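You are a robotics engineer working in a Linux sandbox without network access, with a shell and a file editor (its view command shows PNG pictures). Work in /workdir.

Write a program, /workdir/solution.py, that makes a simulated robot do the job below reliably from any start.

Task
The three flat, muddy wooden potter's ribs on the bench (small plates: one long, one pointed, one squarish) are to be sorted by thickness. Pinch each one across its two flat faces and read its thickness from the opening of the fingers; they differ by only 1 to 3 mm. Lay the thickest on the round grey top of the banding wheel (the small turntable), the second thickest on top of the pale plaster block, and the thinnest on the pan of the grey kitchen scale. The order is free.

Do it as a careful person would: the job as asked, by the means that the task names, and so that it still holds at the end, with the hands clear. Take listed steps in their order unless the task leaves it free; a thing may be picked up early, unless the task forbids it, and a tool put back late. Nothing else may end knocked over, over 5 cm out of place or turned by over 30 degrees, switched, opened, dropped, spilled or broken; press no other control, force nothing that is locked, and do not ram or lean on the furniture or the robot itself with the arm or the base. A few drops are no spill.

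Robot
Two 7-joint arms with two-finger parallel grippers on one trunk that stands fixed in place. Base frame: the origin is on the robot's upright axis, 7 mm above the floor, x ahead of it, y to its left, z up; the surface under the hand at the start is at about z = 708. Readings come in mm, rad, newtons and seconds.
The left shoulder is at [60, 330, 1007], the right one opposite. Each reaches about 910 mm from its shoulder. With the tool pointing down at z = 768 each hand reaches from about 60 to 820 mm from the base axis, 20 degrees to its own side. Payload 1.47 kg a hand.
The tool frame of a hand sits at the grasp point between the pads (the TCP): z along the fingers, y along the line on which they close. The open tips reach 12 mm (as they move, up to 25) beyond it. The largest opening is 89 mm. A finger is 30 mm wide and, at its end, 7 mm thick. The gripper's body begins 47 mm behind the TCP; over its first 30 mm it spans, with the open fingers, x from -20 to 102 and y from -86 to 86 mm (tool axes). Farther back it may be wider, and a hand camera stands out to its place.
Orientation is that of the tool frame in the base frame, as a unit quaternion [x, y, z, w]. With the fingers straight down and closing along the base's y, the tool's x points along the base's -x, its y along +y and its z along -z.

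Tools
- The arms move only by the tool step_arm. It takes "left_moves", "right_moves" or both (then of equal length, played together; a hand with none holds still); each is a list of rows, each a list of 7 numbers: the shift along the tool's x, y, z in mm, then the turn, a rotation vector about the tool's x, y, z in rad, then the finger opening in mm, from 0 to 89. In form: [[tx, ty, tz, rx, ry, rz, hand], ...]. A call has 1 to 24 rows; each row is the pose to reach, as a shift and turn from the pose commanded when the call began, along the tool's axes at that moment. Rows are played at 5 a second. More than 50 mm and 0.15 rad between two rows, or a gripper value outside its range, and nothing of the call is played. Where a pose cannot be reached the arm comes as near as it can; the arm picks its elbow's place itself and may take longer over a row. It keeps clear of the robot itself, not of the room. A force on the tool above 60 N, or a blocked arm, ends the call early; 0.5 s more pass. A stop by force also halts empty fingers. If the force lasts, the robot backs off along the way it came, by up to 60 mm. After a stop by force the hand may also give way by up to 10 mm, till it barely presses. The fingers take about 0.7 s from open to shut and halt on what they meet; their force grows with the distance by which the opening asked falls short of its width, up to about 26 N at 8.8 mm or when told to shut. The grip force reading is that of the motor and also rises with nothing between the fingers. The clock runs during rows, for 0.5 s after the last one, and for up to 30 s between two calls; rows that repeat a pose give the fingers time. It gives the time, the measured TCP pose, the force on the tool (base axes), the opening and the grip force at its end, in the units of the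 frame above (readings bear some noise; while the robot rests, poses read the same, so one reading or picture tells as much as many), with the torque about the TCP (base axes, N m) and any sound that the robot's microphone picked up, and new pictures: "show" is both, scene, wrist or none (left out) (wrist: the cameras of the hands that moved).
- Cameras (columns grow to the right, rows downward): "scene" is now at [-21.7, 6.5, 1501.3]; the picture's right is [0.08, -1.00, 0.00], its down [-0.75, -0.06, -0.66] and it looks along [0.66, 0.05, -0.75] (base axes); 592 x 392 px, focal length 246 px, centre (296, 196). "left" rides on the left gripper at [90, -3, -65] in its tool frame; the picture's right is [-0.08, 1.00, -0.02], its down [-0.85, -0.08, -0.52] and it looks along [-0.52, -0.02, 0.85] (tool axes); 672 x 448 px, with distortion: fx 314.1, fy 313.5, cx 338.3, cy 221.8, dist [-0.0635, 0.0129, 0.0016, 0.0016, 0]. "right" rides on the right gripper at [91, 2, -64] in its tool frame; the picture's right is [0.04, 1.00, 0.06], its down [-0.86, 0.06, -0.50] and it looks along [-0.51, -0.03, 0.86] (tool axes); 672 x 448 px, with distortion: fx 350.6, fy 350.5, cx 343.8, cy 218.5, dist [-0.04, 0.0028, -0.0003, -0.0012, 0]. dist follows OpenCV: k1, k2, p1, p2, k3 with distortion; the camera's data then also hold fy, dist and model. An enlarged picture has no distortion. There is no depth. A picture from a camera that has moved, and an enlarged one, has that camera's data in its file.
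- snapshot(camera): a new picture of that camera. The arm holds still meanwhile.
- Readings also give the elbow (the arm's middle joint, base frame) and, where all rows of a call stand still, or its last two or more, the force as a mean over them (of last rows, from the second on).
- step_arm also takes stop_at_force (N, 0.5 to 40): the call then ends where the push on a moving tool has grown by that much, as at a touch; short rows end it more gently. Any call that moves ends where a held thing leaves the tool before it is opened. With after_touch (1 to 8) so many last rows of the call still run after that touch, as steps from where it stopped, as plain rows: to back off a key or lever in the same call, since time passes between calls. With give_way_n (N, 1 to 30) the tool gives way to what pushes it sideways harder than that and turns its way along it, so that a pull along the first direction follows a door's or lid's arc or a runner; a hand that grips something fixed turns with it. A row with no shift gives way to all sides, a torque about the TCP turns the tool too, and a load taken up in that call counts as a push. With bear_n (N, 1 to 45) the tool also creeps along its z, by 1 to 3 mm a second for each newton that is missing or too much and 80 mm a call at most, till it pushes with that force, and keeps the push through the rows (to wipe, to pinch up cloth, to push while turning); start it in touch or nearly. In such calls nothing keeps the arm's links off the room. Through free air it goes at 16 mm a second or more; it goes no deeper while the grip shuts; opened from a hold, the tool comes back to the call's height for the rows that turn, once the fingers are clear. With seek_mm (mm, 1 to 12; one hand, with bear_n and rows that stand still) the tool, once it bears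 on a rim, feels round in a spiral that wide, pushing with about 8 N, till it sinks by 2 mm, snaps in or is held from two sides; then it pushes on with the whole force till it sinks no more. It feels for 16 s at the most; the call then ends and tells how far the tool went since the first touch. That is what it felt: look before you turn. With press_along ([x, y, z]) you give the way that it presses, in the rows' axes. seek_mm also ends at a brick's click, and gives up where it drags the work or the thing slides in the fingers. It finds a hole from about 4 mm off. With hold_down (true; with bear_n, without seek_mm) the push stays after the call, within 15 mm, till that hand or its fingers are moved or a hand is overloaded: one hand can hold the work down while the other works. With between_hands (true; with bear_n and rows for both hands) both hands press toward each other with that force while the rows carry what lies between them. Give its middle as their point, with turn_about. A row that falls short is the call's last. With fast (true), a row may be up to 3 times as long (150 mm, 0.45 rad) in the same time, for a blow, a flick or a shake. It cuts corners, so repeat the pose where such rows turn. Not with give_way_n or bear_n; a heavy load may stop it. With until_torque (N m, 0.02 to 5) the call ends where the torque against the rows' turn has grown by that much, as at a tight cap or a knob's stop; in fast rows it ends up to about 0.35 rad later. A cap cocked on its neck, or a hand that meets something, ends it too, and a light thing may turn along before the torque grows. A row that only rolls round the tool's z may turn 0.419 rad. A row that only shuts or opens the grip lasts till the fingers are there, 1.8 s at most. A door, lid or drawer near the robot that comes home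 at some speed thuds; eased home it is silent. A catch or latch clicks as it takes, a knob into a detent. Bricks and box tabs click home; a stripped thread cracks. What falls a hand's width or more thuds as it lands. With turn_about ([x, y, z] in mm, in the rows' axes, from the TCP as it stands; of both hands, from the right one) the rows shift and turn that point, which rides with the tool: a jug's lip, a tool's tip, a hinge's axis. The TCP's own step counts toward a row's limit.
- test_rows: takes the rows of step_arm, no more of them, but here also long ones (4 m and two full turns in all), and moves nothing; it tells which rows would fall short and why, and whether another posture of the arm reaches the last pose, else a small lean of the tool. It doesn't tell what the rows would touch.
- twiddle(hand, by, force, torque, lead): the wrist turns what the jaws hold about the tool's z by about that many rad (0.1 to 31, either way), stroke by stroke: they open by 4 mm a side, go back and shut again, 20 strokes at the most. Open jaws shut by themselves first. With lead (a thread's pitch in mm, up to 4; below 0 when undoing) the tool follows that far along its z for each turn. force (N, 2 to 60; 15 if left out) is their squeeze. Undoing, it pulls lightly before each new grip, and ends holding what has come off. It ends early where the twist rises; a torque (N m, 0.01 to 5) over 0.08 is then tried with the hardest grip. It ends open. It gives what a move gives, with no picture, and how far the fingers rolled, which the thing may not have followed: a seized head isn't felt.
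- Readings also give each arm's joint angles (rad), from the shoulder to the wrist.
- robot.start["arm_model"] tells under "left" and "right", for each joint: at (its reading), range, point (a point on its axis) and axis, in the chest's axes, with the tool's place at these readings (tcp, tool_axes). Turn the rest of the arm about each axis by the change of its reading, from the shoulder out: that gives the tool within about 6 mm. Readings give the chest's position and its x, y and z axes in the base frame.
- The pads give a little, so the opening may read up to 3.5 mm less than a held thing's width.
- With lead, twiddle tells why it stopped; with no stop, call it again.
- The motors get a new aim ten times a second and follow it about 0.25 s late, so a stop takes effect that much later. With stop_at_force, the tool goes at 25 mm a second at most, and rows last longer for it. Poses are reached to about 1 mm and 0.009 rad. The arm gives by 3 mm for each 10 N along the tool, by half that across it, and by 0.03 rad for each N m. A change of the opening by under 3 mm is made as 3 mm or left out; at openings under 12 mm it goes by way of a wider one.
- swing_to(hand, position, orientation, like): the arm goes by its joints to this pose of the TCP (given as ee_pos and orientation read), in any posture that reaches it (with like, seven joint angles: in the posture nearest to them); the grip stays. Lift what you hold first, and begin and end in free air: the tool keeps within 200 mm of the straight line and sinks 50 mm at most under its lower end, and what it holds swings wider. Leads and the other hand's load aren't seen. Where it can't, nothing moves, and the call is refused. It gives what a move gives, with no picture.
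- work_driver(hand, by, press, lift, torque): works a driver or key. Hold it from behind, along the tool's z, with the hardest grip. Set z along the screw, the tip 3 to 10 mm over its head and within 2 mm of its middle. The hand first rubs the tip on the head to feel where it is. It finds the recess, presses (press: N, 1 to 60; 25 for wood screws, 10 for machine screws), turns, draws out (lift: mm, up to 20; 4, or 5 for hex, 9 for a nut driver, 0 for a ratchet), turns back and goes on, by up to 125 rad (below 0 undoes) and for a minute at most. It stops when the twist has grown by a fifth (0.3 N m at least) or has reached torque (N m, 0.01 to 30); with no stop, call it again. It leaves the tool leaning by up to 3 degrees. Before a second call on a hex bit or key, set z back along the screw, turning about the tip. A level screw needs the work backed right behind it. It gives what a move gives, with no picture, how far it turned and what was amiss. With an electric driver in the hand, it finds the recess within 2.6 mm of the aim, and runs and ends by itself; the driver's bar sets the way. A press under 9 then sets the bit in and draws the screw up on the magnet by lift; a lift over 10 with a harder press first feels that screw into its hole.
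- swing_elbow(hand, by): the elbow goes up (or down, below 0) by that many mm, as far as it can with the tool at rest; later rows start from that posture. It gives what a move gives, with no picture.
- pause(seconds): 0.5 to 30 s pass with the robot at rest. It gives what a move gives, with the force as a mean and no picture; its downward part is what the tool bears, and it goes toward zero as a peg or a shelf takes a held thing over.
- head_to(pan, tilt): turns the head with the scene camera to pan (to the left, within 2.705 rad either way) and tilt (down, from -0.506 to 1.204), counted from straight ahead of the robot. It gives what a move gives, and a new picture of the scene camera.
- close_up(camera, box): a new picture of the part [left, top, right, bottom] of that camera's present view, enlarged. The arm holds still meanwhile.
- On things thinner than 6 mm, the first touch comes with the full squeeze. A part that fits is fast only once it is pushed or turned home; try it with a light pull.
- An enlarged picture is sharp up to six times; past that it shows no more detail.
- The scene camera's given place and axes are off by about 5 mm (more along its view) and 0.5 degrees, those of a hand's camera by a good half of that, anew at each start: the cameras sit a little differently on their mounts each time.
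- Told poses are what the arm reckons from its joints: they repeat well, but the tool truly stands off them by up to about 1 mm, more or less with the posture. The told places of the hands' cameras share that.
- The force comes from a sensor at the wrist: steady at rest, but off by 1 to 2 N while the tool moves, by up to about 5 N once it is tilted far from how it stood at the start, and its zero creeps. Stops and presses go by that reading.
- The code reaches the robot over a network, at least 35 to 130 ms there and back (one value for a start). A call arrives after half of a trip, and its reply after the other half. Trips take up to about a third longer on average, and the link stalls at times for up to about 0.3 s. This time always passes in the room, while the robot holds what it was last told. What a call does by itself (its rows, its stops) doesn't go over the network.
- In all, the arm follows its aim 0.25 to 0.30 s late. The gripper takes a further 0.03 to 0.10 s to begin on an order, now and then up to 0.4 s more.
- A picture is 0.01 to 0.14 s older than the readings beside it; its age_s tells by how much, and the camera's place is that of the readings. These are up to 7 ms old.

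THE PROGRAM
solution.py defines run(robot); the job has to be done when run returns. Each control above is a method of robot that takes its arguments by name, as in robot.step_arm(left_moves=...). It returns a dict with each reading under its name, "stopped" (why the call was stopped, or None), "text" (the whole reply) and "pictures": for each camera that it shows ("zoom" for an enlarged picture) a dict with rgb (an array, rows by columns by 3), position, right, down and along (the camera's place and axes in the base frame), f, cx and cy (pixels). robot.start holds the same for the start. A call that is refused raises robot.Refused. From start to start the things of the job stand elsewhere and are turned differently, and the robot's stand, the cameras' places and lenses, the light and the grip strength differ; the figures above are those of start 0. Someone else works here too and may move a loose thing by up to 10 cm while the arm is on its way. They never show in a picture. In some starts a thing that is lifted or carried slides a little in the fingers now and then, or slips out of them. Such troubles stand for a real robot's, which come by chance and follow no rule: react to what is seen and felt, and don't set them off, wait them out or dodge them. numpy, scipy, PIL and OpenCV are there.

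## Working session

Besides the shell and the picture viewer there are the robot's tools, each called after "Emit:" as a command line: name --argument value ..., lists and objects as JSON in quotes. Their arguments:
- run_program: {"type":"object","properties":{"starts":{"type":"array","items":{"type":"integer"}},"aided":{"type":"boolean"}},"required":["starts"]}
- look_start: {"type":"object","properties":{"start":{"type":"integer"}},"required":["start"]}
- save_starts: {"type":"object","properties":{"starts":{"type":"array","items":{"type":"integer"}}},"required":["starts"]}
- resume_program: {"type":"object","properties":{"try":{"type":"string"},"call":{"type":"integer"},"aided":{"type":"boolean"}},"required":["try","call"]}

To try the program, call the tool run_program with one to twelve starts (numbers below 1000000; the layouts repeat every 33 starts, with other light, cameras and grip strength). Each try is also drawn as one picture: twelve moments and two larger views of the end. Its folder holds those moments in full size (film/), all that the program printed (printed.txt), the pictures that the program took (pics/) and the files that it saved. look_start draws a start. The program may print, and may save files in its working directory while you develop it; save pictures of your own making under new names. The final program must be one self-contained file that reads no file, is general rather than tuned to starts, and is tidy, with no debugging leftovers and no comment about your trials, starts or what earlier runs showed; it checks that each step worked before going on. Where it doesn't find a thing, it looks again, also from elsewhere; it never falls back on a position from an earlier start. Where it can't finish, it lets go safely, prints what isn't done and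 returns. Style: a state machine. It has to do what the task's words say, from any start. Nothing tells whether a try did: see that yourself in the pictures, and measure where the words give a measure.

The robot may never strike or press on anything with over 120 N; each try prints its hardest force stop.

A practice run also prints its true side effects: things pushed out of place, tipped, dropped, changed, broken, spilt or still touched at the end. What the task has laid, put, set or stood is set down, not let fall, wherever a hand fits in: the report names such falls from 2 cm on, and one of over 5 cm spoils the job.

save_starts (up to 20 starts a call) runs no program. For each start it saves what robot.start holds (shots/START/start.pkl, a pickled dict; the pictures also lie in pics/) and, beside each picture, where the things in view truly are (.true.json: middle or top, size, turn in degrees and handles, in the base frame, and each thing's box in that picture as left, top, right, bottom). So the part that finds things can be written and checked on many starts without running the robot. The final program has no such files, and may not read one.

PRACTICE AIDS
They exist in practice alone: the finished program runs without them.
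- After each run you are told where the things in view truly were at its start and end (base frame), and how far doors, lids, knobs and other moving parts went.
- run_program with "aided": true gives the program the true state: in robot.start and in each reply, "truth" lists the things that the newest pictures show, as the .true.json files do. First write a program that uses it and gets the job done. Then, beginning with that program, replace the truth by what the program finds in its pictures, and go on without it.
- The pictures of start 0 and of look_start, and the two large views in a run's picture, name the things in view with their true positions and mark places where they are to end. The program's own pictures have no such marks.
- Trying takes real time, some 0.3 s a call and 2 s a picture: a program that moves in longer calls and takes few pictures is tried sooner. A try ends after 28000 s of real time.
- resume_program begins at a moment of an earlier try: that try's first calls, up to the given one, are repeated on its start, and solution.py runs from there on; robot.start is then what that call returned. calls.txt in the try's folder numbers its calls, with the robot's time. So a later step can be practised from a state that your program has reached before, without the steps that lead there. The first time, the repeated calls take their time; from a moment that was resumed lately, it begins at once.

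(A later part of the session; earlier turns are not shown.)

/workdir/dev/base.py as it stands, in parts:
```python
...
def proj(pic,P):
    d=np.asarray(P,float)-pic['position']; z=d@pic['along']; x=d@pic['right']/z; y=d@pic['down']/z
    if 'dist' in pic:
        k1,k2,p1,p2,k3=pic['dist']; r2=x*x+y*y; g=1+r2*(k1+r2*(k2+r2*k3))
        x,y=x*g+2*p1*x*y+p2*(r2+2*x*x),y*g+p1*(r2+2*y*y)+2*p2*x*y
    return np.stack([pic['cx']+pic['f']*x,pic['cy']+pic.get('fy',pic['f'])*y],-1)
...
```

Emit:
run_program --starts '[34,36,39,40,41,43,44,45,53,62,63,64]' --aided true

```text
start 34: the program ran to its end; ended at 23 s after 26 calls; force stops 0; side effects: none; picture: runs/005_start34/film.png
truly, at the start (base frame, mm): long wooden rib middle [429.0, 199.0, 728.0], turned 88.0 degrees; banding wheel top [753.0, 81.0, 805.0], turned -105.0 degrees; pointed wooden rib middle [428.0, 47.0, 727.0], turned 171.0 degrees; plaster block middle [403.0, -361.0, 741.0], turned -76.0 degrees; square wooden rib middle [305.0, -119.0, 727.0], turned 135.0 degrees; kitchen scale pan top [659.0, -280.0, 742.0], turned -85.0 degrees; kitchen scale tare button middle [560.0, -343.0, 743.0], slid to -0.0 (shut 0.0, open 2.0); kitchen scale middle [641.0, -281.0, 733.0], turned -85.0 degrees; red glaze brush middle [621.0, -436.0, 731.0], turned -15.0 degrees; black slip brush middle [606.0, -498.0, 731.0], turned 1.0 degrees; blue jar lid middle [860.0, -421.0, 823.0], turned -90.0 degrees; calliper leg middle [557.0, 5.0, 732.0], turned to 0.0 degrees (shut 0.0, open 70.0); lid callipers middle [598.0, -11.0, 727.0], turned -89.0 degrees; blue glaze jar middle [860.0, -421.0, 776.0], turned -90.0 degrees; green slip bowl middle [650.0, -655.0, 753.0], turned -95.0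 degrees
truly, at the end (base frame, mm): long wooden rib middle [429.0, 199.0, 728.0], turned 88.0 degrees; banding wheel top [753.0, 81.0, 805.0], turned -105.0 degrees; pointed wooden rib middle [428.0, 47.0, 727.0], turned 171.0 degrees; plaster block middle [403.0, -361.0, 741.0], turned -76.0 degrees; square wooden rib middle [305.0, -119.0, 727.0], turned 135.0 degrees; kitchen scale pan top [659.0, -280.0, 742.0], turned -85.0 degrees; red glaze brush middle [621.0, -436.0, 731.0], turned -15.0 degrees; kitchen scale middle [641.0, -281.0, 733.0], turned -85.0 degrees; black slip brush middle [606.0, -498.0, 731.0], turned 1.0 degrees; green slip bowl middle [650.0, -655.0, 753.0], turned -95.0 degrees; wet clay dab middle [609.0, 611.0, 737.0]; calliper leg middle [557.0, 5.0, 732.0], turned to 0.0 degrees (shut 0.0, open 70.0)
truly, parts that move: kitchen scale tare button slides from 0 (shut) to 2 (open) mm: -0 at the start, -0 to -0 on the way, -0 at the end; calliper leg turns from 0 (shut) to 70 (open) degrees: 0 at the start, 0 to 0 on the way, 0 at the end; top bench drawer slides from 0 (shut) to 360 (open) mm: 0 at the start, 0 to 0 on the way, 0 at the end; banding wheel top turns from 0 (shut) to 360 (open) degrees: -0 at the start, -0 to -0 on the way, -0 at the end

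start 36: the program ran to its end; ended at 22 s after 26 calls; force stops 0; side effects: none; picture: runs/005_start36/film.png
truly, at the start (base frame, mm): long wooden rib middle [413.0, 395.0, 710.0], turned -120.0 degrees; banding wheel top [709.0, 190.0, 787.0], turned -91.0 degrees; pointed wooden rib middle [329.0, 245.0, 709.0], turned 97.0 degrees; plaster block middle [630.0, -215.0, 723.0], turned -59.0 degrees; square wooden rib middle [300.0, 94.0, 709.0], turned 12.0 degrees; kitchen scale pan top [653.0, -15.0, 724.0], turned -67.0 degrees; calliper leg middle [489.0, 261.0, 715.0], turned to 0.0 degrees (shut 0.0, open 70.0); middle-sized clay ball middle [580.0, 411.0, 737.0]; lid callipers middle [521.0, 231.0, 709.0], turned -111.0 degrees; banding wheel top middle [709.0, 190.0, 779.0], turned to -0.0 degrees (shut 0.0, open 360.0); small clay ball middle [700.0, 396.0, 734.0]; banding wheel middle [709.0, 190.0, 731.0], turned -91.0 degrees; kitchen scale tare button middle [579.0, -106.0, 726.0], slid to -0.0 (shut 0.0, open 2.0); muddy round sponge middle [516.0, 634.0, 718.0]; small clay lump middle [635.0, 600.0, 720.0]; top bench drawer middle [425.0, 273.0, 566.0], slid to 0.0 (shut 0.0, open 360.0)
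truly, at the end (base frame, mm): long wooden rib middle [413.0, 395.0, 710.0], turned -120.0 degrees; banding wheel top [709.0, 190.0, 787.0], turned -91.0 degrees; pointed wooden rib middle [329.0, 245.0, 709.0], turned 97.0 degrees; plaster block middle [630.0, -215.0, 723.0], turned -59.0 degrees; square wooden rib middle [300.0, 94.0, 709.0], turned 12.0 degrees; kitchen scale pan top [653.0, -15.0, 724.0], turned -67.0 degrees; kitchen scale tare button middle [579.0, -106.0, 726.0], slid to -0.0 (shut 0.0, open 2.0); red glaze brush middle [664.0, -329.0, 713.0], turned -5.0 degrees; black slip brush middle [660.0, -393.0, 713.0], turned 11.0 degrees; kitchen scale middle [637.0, -22.0, 715.0], turned -67.0 degrees; blue jar lid middle [898.0, -275.0, 805.0], turned -80.0 degrees; blue glaze jar middle [898.0, -275.0, 758.0], turned -80.0 degrees; wet clay dab middle [478.0, 701.0, 719.0]; green slip bowl middle [730.0, -540.0, 735.0], turned -85.0 degrees; muddy round sponge middle [516.0, 634.0, 718.0]; green jar lid middle [939.0, -402.0, 805.0], turned -93.0 degrees
truly, parts that move: calliper leg turns from 0 (shut) to 70 (open) degrees: 0 at the start, 0 to 0 on the way, 0 at the end; banding wheel top turns from 0 (shut) to 360 (open) degrees: -0 at the start, -0 to -0 on the way, -0 at the end; kitchen scale tare button slides from 0 (shut) to 2 (open) mm: -0 at the start, -0 to -0 on the way, -0 at the end; top bench drawer slides from 0 (shut) to 360 (open) mm: 0 at the start, 0 to 0 on the way, 0 at the end

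start 39: the program ran to its end; ended at 23 s after 26 calls; force stops 0; side effects: none; picture: runs/005_start39/film.png
truly, at the start (base frame, mm): long wooden rib middle [524.0, 243.0, 709.0], turned 93.0 degrees; banding wheel top [810.0, 100.0, 786.0], turned -106.0 degrees; pointed wooden rib middle [447.0, 83.0, 708.0], turned -110.0 degrees; plaster block middle [444.0, -374.0, 722.0], turned -148.0 degrees; square wooden rib middle [410.0, -179.0, 708.0], turned -114.0 degrees; kitchen scale pan top [727.0, -102.0, 723.0], turned -100.0 degrees; kitchen scale tare button middle [615.0, -138.0, 725.0], slid to -0.0 (shut 0.0, open 2.0); red glaze brush middle [670.0, -417.0, 712.0], turned -14.0 degrees; black slip brush middle [656.0, -480.0, 712.0], turned 2.0 degrees; kitchen scale middle [709.0, -99.0, 714.0], turned -100.0 degrees; calliper leg middle [574.0, 129.0, 714.0], turned to 0.0 degrees (shut 0.0, open 70.0); lid callipers middle [605.0, 98.0, 708.0], turned -114.0 degrees; blue jar lid middle [909.0, -400.0, 804.0], turned -89.0 degrees; middle-sized clay ball middle [703.0, 327.0, 736.0]
truly, at the end (base frame, mm): long wooden rib middle [524.0, 243.0, 709.0], turned 93.0 degrees; banding wheel top [810.0, 100.0, 786.0], turned -106.0 degrees; pointed wooden rib middle [447.0, 83.0, 708.0], turned -110.0 degrees; plaster block middle [444.0, -374.0, 722.0], turned -148.0 degrees; square wooden rib middle [410.0, -179.0, 708.0], turned -114.0 degrees; kitchen scale pan top [727.0, -102.0, 723.0], turned -100.0 degrees; black slip brush middle [656.0, -480.0, 712.0], turned 2.0 degrees; red glaze brush middle [670.0, -417.0, 712.0], turned -14.0 degrees; kitchen scale tare button middle [615.0, -138.0, 725.0], slid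 to -0.0 (shut 0.0, open 2.0); green slip bowl middle [702.0, -636.0, 734.0], turned -94.0 degrees; kitchen scale middle [709.0, -99.0, 714.0], turned -100.0 degrees
truly, parts that move: kitchen scale tare button slides from 0 (shut) to 2 (open) mm: -0 at the start, -0 to -0 on the way, -0 at the end; calliper leg turns from 0 (shut) to 70 (open) degrees: 0 at the start, 0 to 0 on the way, 0 at the end; top bench drawer slides from 0 (shut) to 360 (open) mm: 0 at the start, 0 to 0 on the way, 0 at the end; banding wheel top turns from 0 (shut) to 360 (open) degrees: -0 at the start, -0 to -0 on the way, -0 at the end; left cupboard door turns from 0 (shut) to 100 (open) degrees: 0 at the start, 0 to 0 on the way, 0 at the end

start 40: the program ran to its end; ended at 20 s after 26 calls; force stops 0; side effects: none; picture: runs/005_start40/film.png
truly, at the start (base frame, mm): long wooden rib middle [378.0, 411.0, 722.0], turned 111.0 degrees; banding wheel top [752.0, 231.0, 798.0], turned -107.0 degrees; pointed wooden rib middle [375.0, 254.0, 721.0], turned 119.0 degrees; plaster block middle [581.0, -184.0, 735.0], turned -108.0 degrees; square wooden rib middle [371.0, 85.0, 720.0], turned 16.0 degrees; kitchen scale pan top [681.0, 12.0, 736.0], turned -96.0 degrees; kitchen scale tare button middle [571.0, -31.0, 737.0], slid to -0.0 (shut 0.0, open 2.0); kitchen scale middle [663.0, 14.0, 727.0], turned -96.0 degrees; calliper leg middle [520.0, 276.0, 726.0], turned to 0.0 degrees (shut 0.0, open 70.0); red glaze brush middle [666.0, -288.0, 724.0], turned -8.0 degrees; lid callipers middle [564.0, 276.0, 720.0], turned -68.0 degrees; middle-sized clay ball middle [621.0, 456.0, 749.0]; black slip brush middle [658.0, -352.0, 724.0], turned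 8.0 degrees; blue jar lid middle [902.0, -246.0, 817.0], turned -83.0 degrees; banding wheel top middle [752.0, 231.0, 790.0], turned to -0.0 degrees (shut 0.0, open 360.0)
truly, at the end (base frame, mm): long wooden rib middle [378.0, 411.0, 722.0], turned 111.0 degrees; banding wheel top [752.0, 231.0, 798.0], turned -107.0 degrees; pointed wooden rib middle [375.0, 254.0, 721.0], turned 119.0 degrees; plaster block middle [581.0, -184.0, 735.0], turned -108.0 degrees; square wooden rib middle [371.0, 85.0, 720.0], turned 16.0 degrees; kitchen scale pan top [681.0, 12.0, 736.0], turned -96.0 degrees; kitchen scale tare button middle [571.0, -31.0, 737.0], slid to -0.0 (shut 0.0, open 2.0); red glaze brush middle [666.0, -288.0, 724.0], turned -8.0 degrees; black slip brush middle [658.0, -352.0, 724.0], turned 8.0 degrees; kitchen scale middle [663.0, 14.0, 727.0], turned -96.0 degrees; blue jar lid middle [902.0, -246.0, 817.0], turned -83.0 degrees; green slip bowl middle [720.0, -502.0, 746.0], turned -88.0 degrees; blue glaze jar middle [902.0, -246.0, 769.0], turned -83.0 degrees; muddy round sponge middle [569.0, 682.0, 729.0]; wet clay dab middle [534.0, 751.0, 730.0]; middle-sized clay ball middle [621.0, 456.0, 749.0]
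truly, parts that move: kitchen scale tare button slides from 0 (shut) to 2 (open) mm: -0 at the start, -0 to -0 on the way, -0 at the end; calliper leg turns from 0 (shut) to 70 (open) degrees: 0 at the start, 0 to 0 on the way, 0 at the end; banding wheel top turns from 0 (shut) to 360 (open) degrees: -0 at the start, -0 to -0 on the way, -0 at the end; top bench drawer slides from 0 (shut) to 360 (open) mm: 0 at the start, 0 to 0 on the way, 0 at the end

start 41: the program ran to its end; ended at 21 s after 26 calls; force stops 0; side effects: none; picture: runs/005_start41/film.png
truly, at the start (base frame, mm): long wooden rib middle [400.0, 446.0, 711.0], turned 46.0 degrees; banding wheel top [729.0, 232.0, 788.0], turned -72.0 degrees; pointed wooden rib middle [353.0, 244.0, 710.0], turned -98.0 degrees; plaster block middle [445.0, -238.0, 724.0], turned 37.0 degrees; square wooden rib middle [328.0, 86.0, 709.0], turned 129.0 degrees; kitchen scale pan top [678.0, -21.0, 725.0], turned -71.0 degrees; kitchen scale tare button middle [599.0, -108.0, 726.0], slid to -0.0 (shut 0.0, open 2.0); kitchen scale middle [661.0, -27.0, 716.0], turned -71.0 degrees; wet clay dab middle [531.0, 741.0, 719.0]
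truly, at the end (base frame, mm): long wooden rib middle [400.0, 446.0, 711.0], turned 46.0 degrees; banding wheel top [729.0, 232.0, 788.0], turned -72.0 degrees; pointed wooden rib middle [353.0, 244.0, 710.0], turned -98.0 degrees; plaster block middle [445.0, -238.0, 724.0], turned 37.0 degrees; square wooden rib middle [328.0, 86.0, 709.0], turned 129.0 degrees; kitchen scale pan top [678.0, -21.0, 725.0], turned -71.0 degrees; kitchen scale tare button middle [599.0, -108.0, 726.0], slid to -0.0 (shut 0.0, open 2.0); red glaze brush middle [654.0, -299.0, 713.0], turned -9.0 degrees; black slip brush middle [646.0, -363.0, 713.0], turned 7.0 degrees; kitchen scale middle [661.0, -27.0, 716.0], turned -71.0 degrees; green slip bowl middle [706.0, -514.0, 735.0], turned -89.0 degrees; wet clay dab middle [531.0, 741.0, 719.0]; muddy round sponge middle [566.0, 672.0, 718.0]
truly, parts that move: kitchen scale tare button slides from 0 (shut) to 2 (open) mm: -0 at the start, -0 to -0 on the way, -0 at the end; calliper leg turns from 0 (shut) to 70 (open) degrees: 0 at the start, 0 to 0 on the way, 0 at the end; top bench drawer slides from 0 (shut) to 360 (open) mm: 0 at the start, 0 to 0 on the way, 0 at the end; banding wheel top turns from 0 (shut) to 360 (open) degrees: -0 at the start, -0 to -0 on the way, -0 at the end

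start 43: the program ran to its end; ended at 25 s after 26 calls; force stops 0; side effects: none; picture: runs/005_start43/film.png
truly, at the start (base frame, mm): long wooden rib middle [479.0, 107.0, 713.0], turned -119.0 degrees; banding wheel top [742.0, 142.0, 790.0], turned -92.0 degrees; pointed wooden rib middle [383.0, 11.0, 712.0], turned -95.0 degrees; plaster block middle [313.0, -192.0, 726.0], turned -26.0 degrees; square wooden rib middle [299.0, -57.0, 712.0], turned -66.0 degrees; kitchen scale pan top [673.0, -229.0, 727.0], turned -87.0 degrees; kitchen scale tare button middle [571.0, -289.0, 729.0], slid to -0.0 (shut 0.0, open 2.0); red glaze brush middle [618.0, -377.0, 716.0], turned 11.0 degrees; kitchen scale middle [655.0, -230.0, 718.0], turned -87.0 degrees; black slip brush middle [622.0, -438.0, 716.0], turned 5.0 degrees; calliper leg middle [554.0, 0.0, 718.0], turned to 0.0 degrees (shut 0.0, open 70.0); lid callipers middle [567.0, -42.0, 712.0], turned -140.0 degrees; blue jar lid middle [871.0, -346.0, 808.0], turned -86.0 degrees; banding wheel top middle [742.0, 142.0, 782.0], turned to -0.0 degrees (shut 0.0, open 360.0); green slip bowl middle [676.0, -591.0, 738.0], turned -91.0 degrees; blue glaze jar middle [871.0, -346.0, 761.0], turned -86.0 degrees
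truly, at the end (base frame, mm): long wooden rib middle [479.0, 107.0, 713.0], turned -119.0 degrees; banding wheel top [742.0, 142.0, 790.0], turned -92.0 degrees; pointed wooden rib middle [383.0, 11.0, 712.0], turned -95.0 degrees; plaster block middle [313.0, -192.0, 726.0], turned -26.0 degrees; square wooden rib middle [299.0, -57.0, 712.0], turned -66.0 degrees; kitchen scale pan top [673.0, -229.0, 727.0], turned -87.0 degrees; calliper leg middle [554.0, 0.0, 718.0], turned to 0.0 degrees (shut 0.0, open 70.0); lid callipers middle [567.0, -42.0, 712.0], turned -140.0 degrees; kitchen scale middle [655.0, -230.0, 718.0], turned -87.0 degrees; wet clay dab middle [560.0, 670.0, 722.0]; muddy round sponge middle [591.0, 599.0, 721.0]
truly, parts that move: kitchen scale tare button slides from 0 (shut) to 2 (open) mm: -0 at the start, -0 to -0 on the way, -0 at the end; calliper leg turns from 0 (shut) to 70 (open) degrees: 0 at the start, 0 to 0 on the way, 0 at the end; banding wheel top turns from 0 (shut) to 360 (open) degrees: -0 at the start, -0 to -0 on the way, -0 at the end; top bench drawer slides from 0 (shut) to 360 (open) mm: 0 at the start, 0 to 0 on the way, 0 at the end

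start 44: the program ran to its end; ended at 27 s after 26 calls; force stops 0; side effects: none; picture: runs/005_start44/film.png
truly, at the start (base frame, mm): long wooden rib middle [477.0, 198.0, 717.0], turned -114.0 degrees; banding wheel top [747.0, 118.0, 794.0], turned -93.0 degrees; pointed wooden rib middle [337.0, 71.0, 716.0], turned -172.0 degrees; plaster block middle [325.0, -353.0, 730.0], turned 81.0 degrees; square wooden rib middle [338.0, -167.0, 716.0], turned 66.0 degrees; kitchen scale pan top [674.0, -267.0, 731.0], turned -106.0 degrees; calliper leg middle [528.0, 28.0, 722.0], turned to 0.0 degrees (shut 0.0, open 70.0); lid callipers middle [545.0, -13.0, 716.0], turned -134.0 degrees; kitchen scale tare button middle [559.0, -292.0, 732.0], slid to -0.0 (shut 0.0, open 2.0); banding wheel top middle [747.0, 118.0, 786.0], turned to -0.0 degrees (shut 0.0, open 360.0); kitchen scale middle [657.0, -262.0, 722.0], turned -106.0 degrees; banding wheel middle [747.0, 118.0, 738.0], turned -93.0 degrees; middle-sized clay ball middle [627.0, 352.0, 744.0]
truly, at the end (base frame, mm): long wooden rib middle [477.0, 198.0, 717.0], turned -114.0 degrees; banding wheel top [747.0, 118.0, 794.0], turned -93.0 degrees; pointed wooden rib middle [337.0, 71.0, 716.0], turned -172.0 degrees; plaster block middle [325.0, -353.0, 730.0], turned 81.0 degrees; square wooden rib middle [338.0, -167.0, 716.0], turned 66.0 degrees; kitchen scale pan top [674.0, -267.0, 731.0], turned -106.0 degrees; black slip brush middle [632.0, -456.0, 720.0], turned 6.0 degrees; kitchen scale middle [657.0, -262.0, 722.0], turned -106.0 degrees; wet clay dab middle [551.0, 651.0, 726.0]; red glaze brush middle [666.0, -416.0, 720.0], turned 9.0 degrees;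 muddy round sponge middle [584.0, 580.0, 725.0]
truly, parts that move: calliper leg turns from 0 (shut) to 70 (open) degrees: 0 at the start, 0 to 0 on the way, 0 at the end; kitchen scale tare button slides from 0 (shut) to 2 (open) mm: -0 at the start, -0 to -0 on the way, -0 at the end; banding wheel top turns from 0 (shut) to 360 (open) degrees: -0 at the start, -0 to -0 on the way, -0 at the end; top bench drawer slides from 0 (shut) to 360 (open) mm: 0 at the start, 0 to 0 on the way, 0 at the end

start 45: the program ran to its end; ended at 27 s after 26 calls; force stops 0; side effects: none; picture: runs/005_start45/film.png
truly, at the start (base frame, mm): long wooden rib middle [384.0, 154.0, 727.0], turned 10.0 degrees; banding wheel top [735.0, 121.0, 804.0], turned -112.0 degrees; pointed wooden rib middle [399.0, 19.0, 726.0], turned 58.0 degrees; plaster block middle [297.0, -252.0, 740.0], turned -169.0 degrees; square wooden rib middle [438.0, -115.0, 725.0], turned 56.0 degrees; kitchen scale pan top [642.0, -195.0, 741.0], turned -84.0 degrees; kitchen scale tare button middle [544.0, -261.0, 742.0], slid to -0.0 (shut 0.0, open 2.0); kitchen scale middle [624.0, -197.0, 732.0], turned -84.0 degrees; red glaze brush middle [602.0, -339.0, 729.0], turned -12.0 degrees; blue jar lid middle [837.0, -373.0, 822.0], turned -90.0 degrees; calliper leg middle [513.0, 106.0, 731.0], turned to 0.0 degrees (shut 0.0, open 70.0); black slip brush middle [582.0, -446.0, 729.0], turned 1.0 degrees; lid callipers middle [557.0, 103.0, 726.0], turned -72.0 degrees; blue glaze jar middle [837.0, -373.0, 774.0], turned -90.0 degrees; banding wheel top middle [735.0, 121.0, 795.0], turned to -0.0 degrees (shut 0.0, open 360.0); middle-sized clay ball middle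 [648.0, 359.0, 754.0]
truly, at the end (base frame, mm): long wooden rib middle [384.0, 154.0, 727.0], turned 10.0 degrees; banding wheel top [735.0, 121.0, 804.0], turned -112.0 degrees; pointed wooden rib middle [399.0, 19.0, 726.0], turned 58.0 degrees; plaster block middle [297.0, -252.0, 740.0], turned -169.0 degrees; square wooden rib middle [438.0, -115.0, 725.0], turned 56.0 degrees; kitchen scale pan top [642.0, -195.0, 741.0], turned -84.0 degrees; kitchen scale tare button middle [544.0, -261.0, 742.0], slid to -0.0 (shut 0.0, open 2.0); kitchen scale middle [624.0, -197.0, 732.0], turned -84.0 degrees; red glaze brush middle [602.0, -339.0, 729.0], turned -12.0 degrees; black slip brush middle [582.0, -446.0, 729.0], turned 1.0 degrees; wet clay dab middle [600.0, 663.0, 735.0]; muddy round sponge middle [626.0, 590.0, 734.0]
truly, parts that move: kitchen scale tare button slides from 0 (shut) to 2 (open) mm: -0 at the start, -0 to -0 on the way, -0 at the end; calliper leg turns from 0 (shut) to 70 (open) degrees: 0 at the start, 0 to 0 on the way, 0 at the end; banding wheel top turns from 0 (shut) to 360 (open) degrees: -0 at the start, -0 to -0 on the way, -0 at the end; top bench drawer slides from 0 (shut) to 360 (open) mm: 0 at the start, 0 to 0 on the way, 0 at the end

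start 53: the program ran to its end; ended at 21 s after 26 calls; force stops 0; side effects: none; picture: runs/005_start53/film.png
truly, at the start (base frame, mm): long wooden rib middle [572.0, 290.0, 722.0], turned 128.0 degrees; banding wheel top [828.0, 87.0, 799.0], turned -79.0 degrees; pointed wooden rib middle [451.0, 186.0, 721.0], turned 137.0 degrees; plaster block middle [521.0, -205.0, 735.0], turned -168.0 degrees; square wooden rib middle [384.0, -9.0, 721.0], turned 132.0 degrees; kitchen scale pan top [737.0, -109.0, 736.0], turned -87.0 degrees; kitchen scale tare button middle [637.0, -169.0, 737.0], slid to -0.0 (shut 0.0, open 2.0); kitchen scale middle [720.0, -110.0, 727.0], turned -87.0 degrees; calliper leg middle [623.0, 145.0, 727.0], turned to 0.0 degrees (shut 0.0, open 70.0); lid callipers middle [652.0, 112.0, 721.0], turned -117.0 degrees
truly, at the end (base frame, mm): long wooden rib middle [572.0, 290.0, 722.0], turned 128.0 degrees; banding wheel top [828.0, 87.0, 799.0], turned -79.0 degrees; pointed wooden rib middle [451.0, 186.0, 721.0], turned 137.0 degrees; plaster block middle [521.0, -205.0, 735.0], turned -168.0 degrees; square wooden rib middle [384.0, -9.0, 721.0], turned 132.0 degrees; kitchen scale pan top [737.0, -109.0, 736.0], turned -87.0 degrees; kitchen scale tare button middle [637.0, -169.0, 737.0], slid to -0.0 (shut 0.0, open 2.0); kitchen scale middle [720.0, -110.0, 727.0], turned -87.0 degrees; red glaze brush middle [693.0, -419.0, 725.0], turned -14.0 degrees; black slip brush middle [679.0, -481.0, 725.0], turned 2.0 degrees; lid callipers middle [652.0, 112.0, 721.0], turned -117.0 degrees; calliper leg middle [623.0, 145.0, 727.0], turned to 0.0 degrees (shut 0.0, open 70.0)
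truly, parts that move: kitchen scale tare button slides from 0 (shut) to 2 (open) mm: -0 at the start, -0 to -0 on the way, -0 at the end; calliper leg turns from 0 (shut) to 70 (open) degrees: 0 at the start, 0 to 0 on the way, 0 at the end; top bench drawer slides from 0 (shut) to 360 (open) mm: 0 at the start, 0 to 0 on the way, 0 at the end; banding wheel top turns from 0 (shut) to 360 (open) degrees: -0 at the start, -0 to -0 on the way, -0 at the end

start 62: the program ran to its end; ended at 26 s after 26 calls; force stops 0; side effects: none; picture: runs/005_start62/film.png
truly, at the start (base frame, mm): long wooden rib middle [487.0, 394.0, 711.0], turned 109.0 degrees; banding wheel top [746.0, 244.0, 788.0], turned -78.0 degrees; pointed wooden rib middle [435.0, 151.0, 710.0], turned 0.0 degrees; plaster block middle [615.0, -190.0, 724.0], turned -169.0 degrees; square wooden rib middle [448.0, 52.0, 709.0], turned -75.0 degrees; kitchen scale pan top [677.0, 16.0, 725.0], turned -66.0 degrees; kitchen scale tare button middle [605.0, -76.0, 726.0], slid to -0.0 (shut 0.0, open 2.0); calliper leg middle [496.0, 204.0, 715.0], turned to 0.0 degrees (shut 0.0, open 70.0); kitchen scale middle [661.0, 9.0, 716.0], turned -66.0 degrees; lid callipers middle [532.0, 230.0, 710.0], turned -31.0 degrees; middle-sized clay ball middle [613.0, 441.0, 738.0]
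truly, at the end (base frame, mm): long wooden rib middle [487.0, 394.0, 711.0], turned 109.0 degrees; banding wheel top [746.0, 244.0, 788.0], turned -78.0 degrees; pointed wooden rib middle [435.0, 151.0, 710.0], turned 0.0 degrees; plaster block middle [615.0, -190.0, 724.0], turned -169.0 degrees; square wooden rib middle [448.0, 52.0, 709.0], turned -75.0 degrees; kitchen scale pan top [677.0, 16.0, 725.0], turned -66.0 degrees; kitchen scale tare button middle [605.0, -76.0, 726.0], slid to -0.0 (shut 0.0, open 2.0); red glaze brush middle [689.0, -300.0, 713.0], turned -6.0 degrees; black slip brush middle [684.0, -364.0, 713.0], turned 10.0 degrees; kitchen scale middle [661.0, 9.0, 716.0], turned -66.0 degrees; blue jar lid middle [923.0, -249.0, 806.0], turned -81.0 degrees; blue glaze jar middle [923.0, -249.0, 758.0], turned -81.0 degrees; green slip bowl middle [752.0, -512.0, 735.0], turned -86.0 degrees; wet clay dab middle [514.0, 732.0, 720.0]; muddy round sponge middle [552.0, 664.0, 718.0]; calliper leg middle [496.0, 204.0, 715.0], turned to 0.0 degrees (shut 0.0, open 70.0)
truly, parts that move: kitchen scale tare button slides from 0 (shut) to 2 (open) mm: -0 at the start, -0 to -0 on the way, -0 at the end; calliper leg turns from 0 (shut) to 70 (open) degrees: 0 at the start, 0 to 0 on the way, 0 at the end; top bench drawer slides from 0 (shut) to 360 (open) mm: 0 at the start, 0 to 0 on the way, 0 at the end; banding wheel top turns from 0 (shut) to 360 (open) degrees: -0 at the start, -0 to -0 on the way, -0 at the end

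start 63: the program ran to its end; ended at 23 s after 26 calls; force stops 0; side effects: none; picture: runs/005_start63/film.png
truly, at the start (base frame, mm): long wooden rib middle [529.0, 430.0, 721.0], turned 75.0 degrees; banding wheel top [804.0, 253.0, 798.0], turned -105.0 degrees; pointed wooden rib middle [361.0, 350.0, 720.0], turned 170.0 degrees; plaster block middle [414.0, -76.0, 734.0], turned -68.0 degrees; square wooden rib middle [480.0, 188.0, 720.0], turned -46.0 degrees; kitchen scale pan top [743.0, 46.0, 735.0], turned -68.0 degrees; middle-sized clay ball middle [662.0, 477.0, 748.0]; calliper leg middle [531.0, 268.0, 726.0], turned to 0.0 degrees (shut 0.0, open 70.0); lid callipers middle [574.0, 278.0, 720.0], turned -56.0 degrees; kitchen scale tare button middle [667.0, -44.0, 736.0], slid to -0.0 (shut 0.0, open 2.0); muddy round sponge middle [600.0, 700.0, 729.0]; small clay ball middle [781.0, 460.0, 745.0]; kitchen scale middle [726.0, 39.0, 726.0], turned -68.0 degrees; wet clay dab middle [562.0, 768.0, 730.0]; small clay lump middle [719.0, 665.0, 731.0]
truly, at the end (base frame, mm): long wooden rib middle [529.0, 430.0, 721.0], turned 75.0 degrees; banding wheel top [804.0, 253.0, 798.0], turned -105.0 degrees; pointed wooden rib middle [361.0, 350.0, 720.0], turned 170.0 degrees; plaster block middle [414.0, -76.0, 734.0], turned -68.0 degrees; square wooden rib middle [480.0, 188.0, 720.0], turned -46.0 degrees; kitchen scale pan top [743.0, 46.0, 735.0], turned -68.0 degrees; kitchen scale tare button middle [667.0, -44.0, 736.0], slid to -0.0 (shut 0.0, open 2.0); kitchen scale middle [726.0, 39.0, 726.0], turned -68.0 degrees; calliper leg middle [531.0, 268.0, 726.0], turned to 0.0 degrees (shut 0.0, open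 70.0)
truly, parts that move: calliper leg turns from 0 (shut) to 70 (open) degrees: 0 at the start, 0 to 0 on the way, 0 at the end; kitchen scale tare button slides from 0 (shut) to 2 (open) mm: -0 at the start, -0 to -0 on the way, -0 at the end; top bench drawer slides from 0 (shut) to 360 (open) mm: 0 at the start, 0 to 0 on the way, 0 at the end; banding wheel top turns from 0 (shut) to 360 (open) degrees: -0 at the start, -0 to -0 on the way, -0 at the end

start 64: the program ran to its end; ended at 24 s after 26 calls; force stops 0; side effects: none; picture: runs/005_start64/film.png
truly, at the start (base frame, mm): long wooden rib middle [493.0, 94.0, 716.0], turned -34.0 degrees; banding wheel top [765.0, 144.0, 793.0], turned -102.0 degrees; pointed wooden rib middle [340.0, 41.0, 715.0], turned -168.0 degrees; plaster block middle [437.0, -436.0, 729.0], turned -57.0 degrees; square wooden rib middle [356.0, -196.0, 715.0], turned 16.0 degrees; kitchen scale pan top [687.0, -223.0, 730.0], turned -83.0 degrees; calliper leg middle [576.0, 20.0, 721.0], turned to 0.0 degrees (shut 0.0, open 70.0); lid callipers middle [606.0, -12.0, 715.0], turned -114.0 degrees; banding wheel top middle [765.0, 144.0, 785.0], turned to -0.0 degrees (shut 0.0, open 360.0); middle-sized clay ball middle [638.0, 359.0, 743.0]; kitchen scale tare button middle [590.0, -291.0, 731.0], slid to -0.0 (shut 0.0, open 2.0); banding wheel middle [765.0, 144.0, 737.0], turned -102.0 degrees
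truly, at the end (base frame, mm): long wooden rib middle [493.0, 94.0, 716.0], turned -34.0 degrees; banding wheel top [765.0, 144.0, 793.0], turned -102.0 degrees; pointed wooden rib middle [340.0, 41.0, 715.0], turned -168.0 degrees; plaster block middle [437.0, -436.0, 729.0], turned -57.0 degrees; square wooden rib middle [356.0, -196.0, 715.0], turned 16.0 degrees; kitchen scale pan top [687.0, -223.0, 730.0], turned -83.0 degrees; kitchen scale tare button middle [590.0, -291.0, 731.0], slid to -0.0 (shut 0.0, open 2.0); red glaze brush middle [652.0, -402.0, 719.0], turned 1.0 degrees; black slip brush middle [676.0, -477.0, 719.0], turned 17.0 degrees; kitchen scale middle [669.0, -225.0, 721.0], turned -83.0 degrees; green slip bowl middle [712.0, -601.0, 741.0], turned -90.0 degrees; wet clay dab middle [559.0, 656.0, 725.0]; muddy round sponge middle [592.0, 586.0, 724.0]
truly, parts that move: calliper leg turns from 0 (shut) to 70 (open) degrees: 0 at the start, 0 to 0 on the way, 0 at the end; banding wheel top turns from 0 (shut) to 360 (open) degrees: -0 at the start, -0 to -0 on the way, -0 at the end; kitchen scale tare button slides from 0 (shut) to 2 (open) mm: -0 at the start, -0 to -0 on the way, -0 at the end; top bench drawer slides from 0 (shut) to 360 (open) mm: 0 at the start, 0 to 0 on the way, 0 at the end; left cupboard door turns from 0 (shut) to 100 (open) degrees: 0 at the start, 0 to 0 on the way, 0 at the end
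```

```bash
cd /workdir/dev; cat > t2.py <<'E'
from base import *
import glob
S=pickle.load(open('../runs/004_start21/probe.pkl','rb'))
ims=[]
for n,half in [('long wooden rib',64),('pointed wooden rib',64),('square wooden rib',64),('plaster block',64),('banding wheel_top',128),('kitchen scale pan_top',128)]:
    t=S['T'][n]; c=np.array(t.get('centre',t.get('top'))); z=t['foot_top_z'][1] if 'foot_top_z' in t else c[2]
    a=np.radians(t['yaw']); g=(np.arange(512)-256)*half/256; X,Y=np.meshgrid(g,-g)
    P=np.stack([c[0]+np.cos(a)*X-np.sin(a)*Y,c[1]+np.sin(a)*X+np.cos(a)*Y,0*X+z],-1)
    uv=proj(S[n+'z'],P).astype(np.float32); ims.append(cv2.remap(S[n+'z']['rgb'],uv[...,0],uv[...,1],cv2.INTER_CUBIC))
cv2.imwrite('a.png',np.vstack([np.hstack(ims[:3]),np.hstack(ims[3:])])[...,::-1])
E
python3 t2.py
```

```text
(no output)
```

View /workdir/dev/a.png

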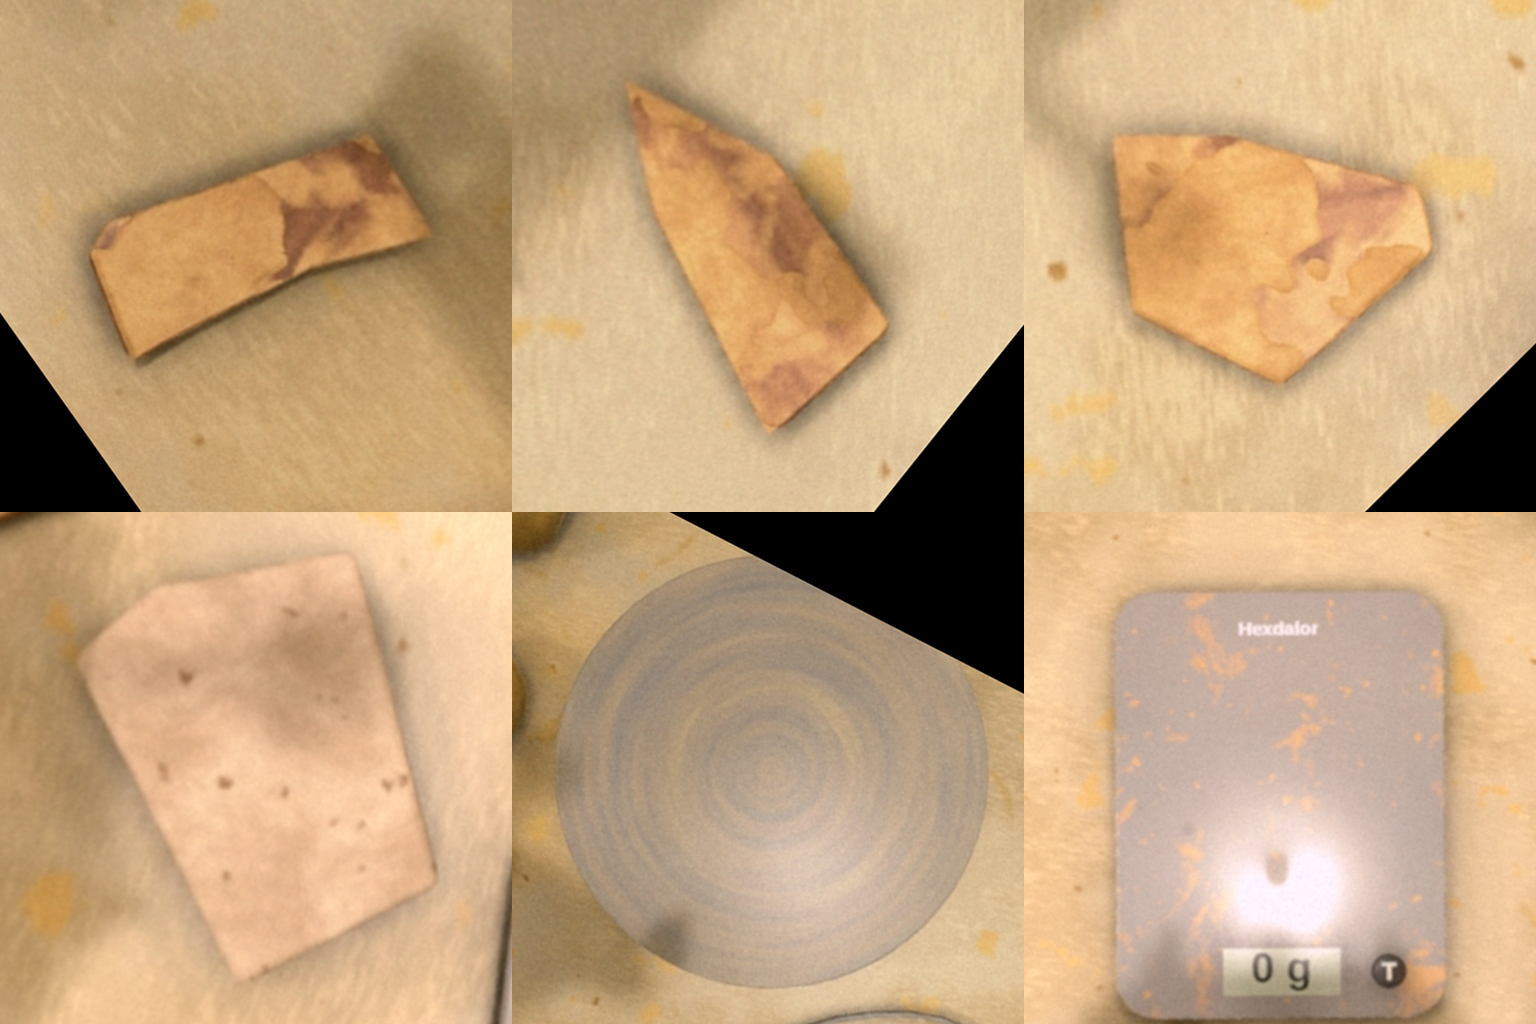

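```bash
cd /workdir/dev; python3 - <<'E'
import numpy as np,cv2
P={'long':([(91,252),(113,218),(370,133),(431,236),(305,271),(133,357)],(85,55)),
'pointed':([(114,80),(262,157),(376,324),(258,433),(142,210)],(64.3,86)),
'square':([(90,134),(212,136),(391,185),(410,248),(258,384),(109,311)],(81,63)),
'block':([(79,149),(157,74),(352,40),(438,369),(241,469)],(92,110))}
for n,(p,s) in P.items():
    p=np.array(p,float)*[1,-1]; p=(p-(p.max(0)+p.min(0))/2)/(p.max(0)-p.min(0))*s; p=p[::-1]
    m=cv2.moments(p.astype(np.float32)); c=np.array([m['m10'],m['m01']])/m['m00']
    print(n,c.round(1),m['m00'],cv2.contourArea(p.astype(np.float32),True)>0,[tuple(float(a) for a in x) for x in (p-c).round(1)])
E
```

```text
long [-2.9  1.8] 2284.0959847271442 True [(-29.1, -29.3), (13.9, -8.2), (45.4, 0.4), (30.1, 25.7), (-34.1, 4.8), (-39.6, -3.5)]
pointed [-0.9 -0.1] 2455.1245720376614 True [(-24.3, 11.5), (4.1, -42.9), (33.1, -16.3), (5.1, 24.4), (-31.2, 43.1)]
square [-3.6  3.8] 3490.707148119798 True [(-32.1, -16.9), (5.6, -35.3), (44.1, -1.0), (39.3, 14.8), (-6.1, 27.2), (-36.9, 27.7)]
block [2.5 3.9] 6255.684573371533 True [(-7.0, -58.9), (43.5, -33.2), (21.4, 51.1), (-28.5, 42.4), (-48.5, 23.2)]
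```

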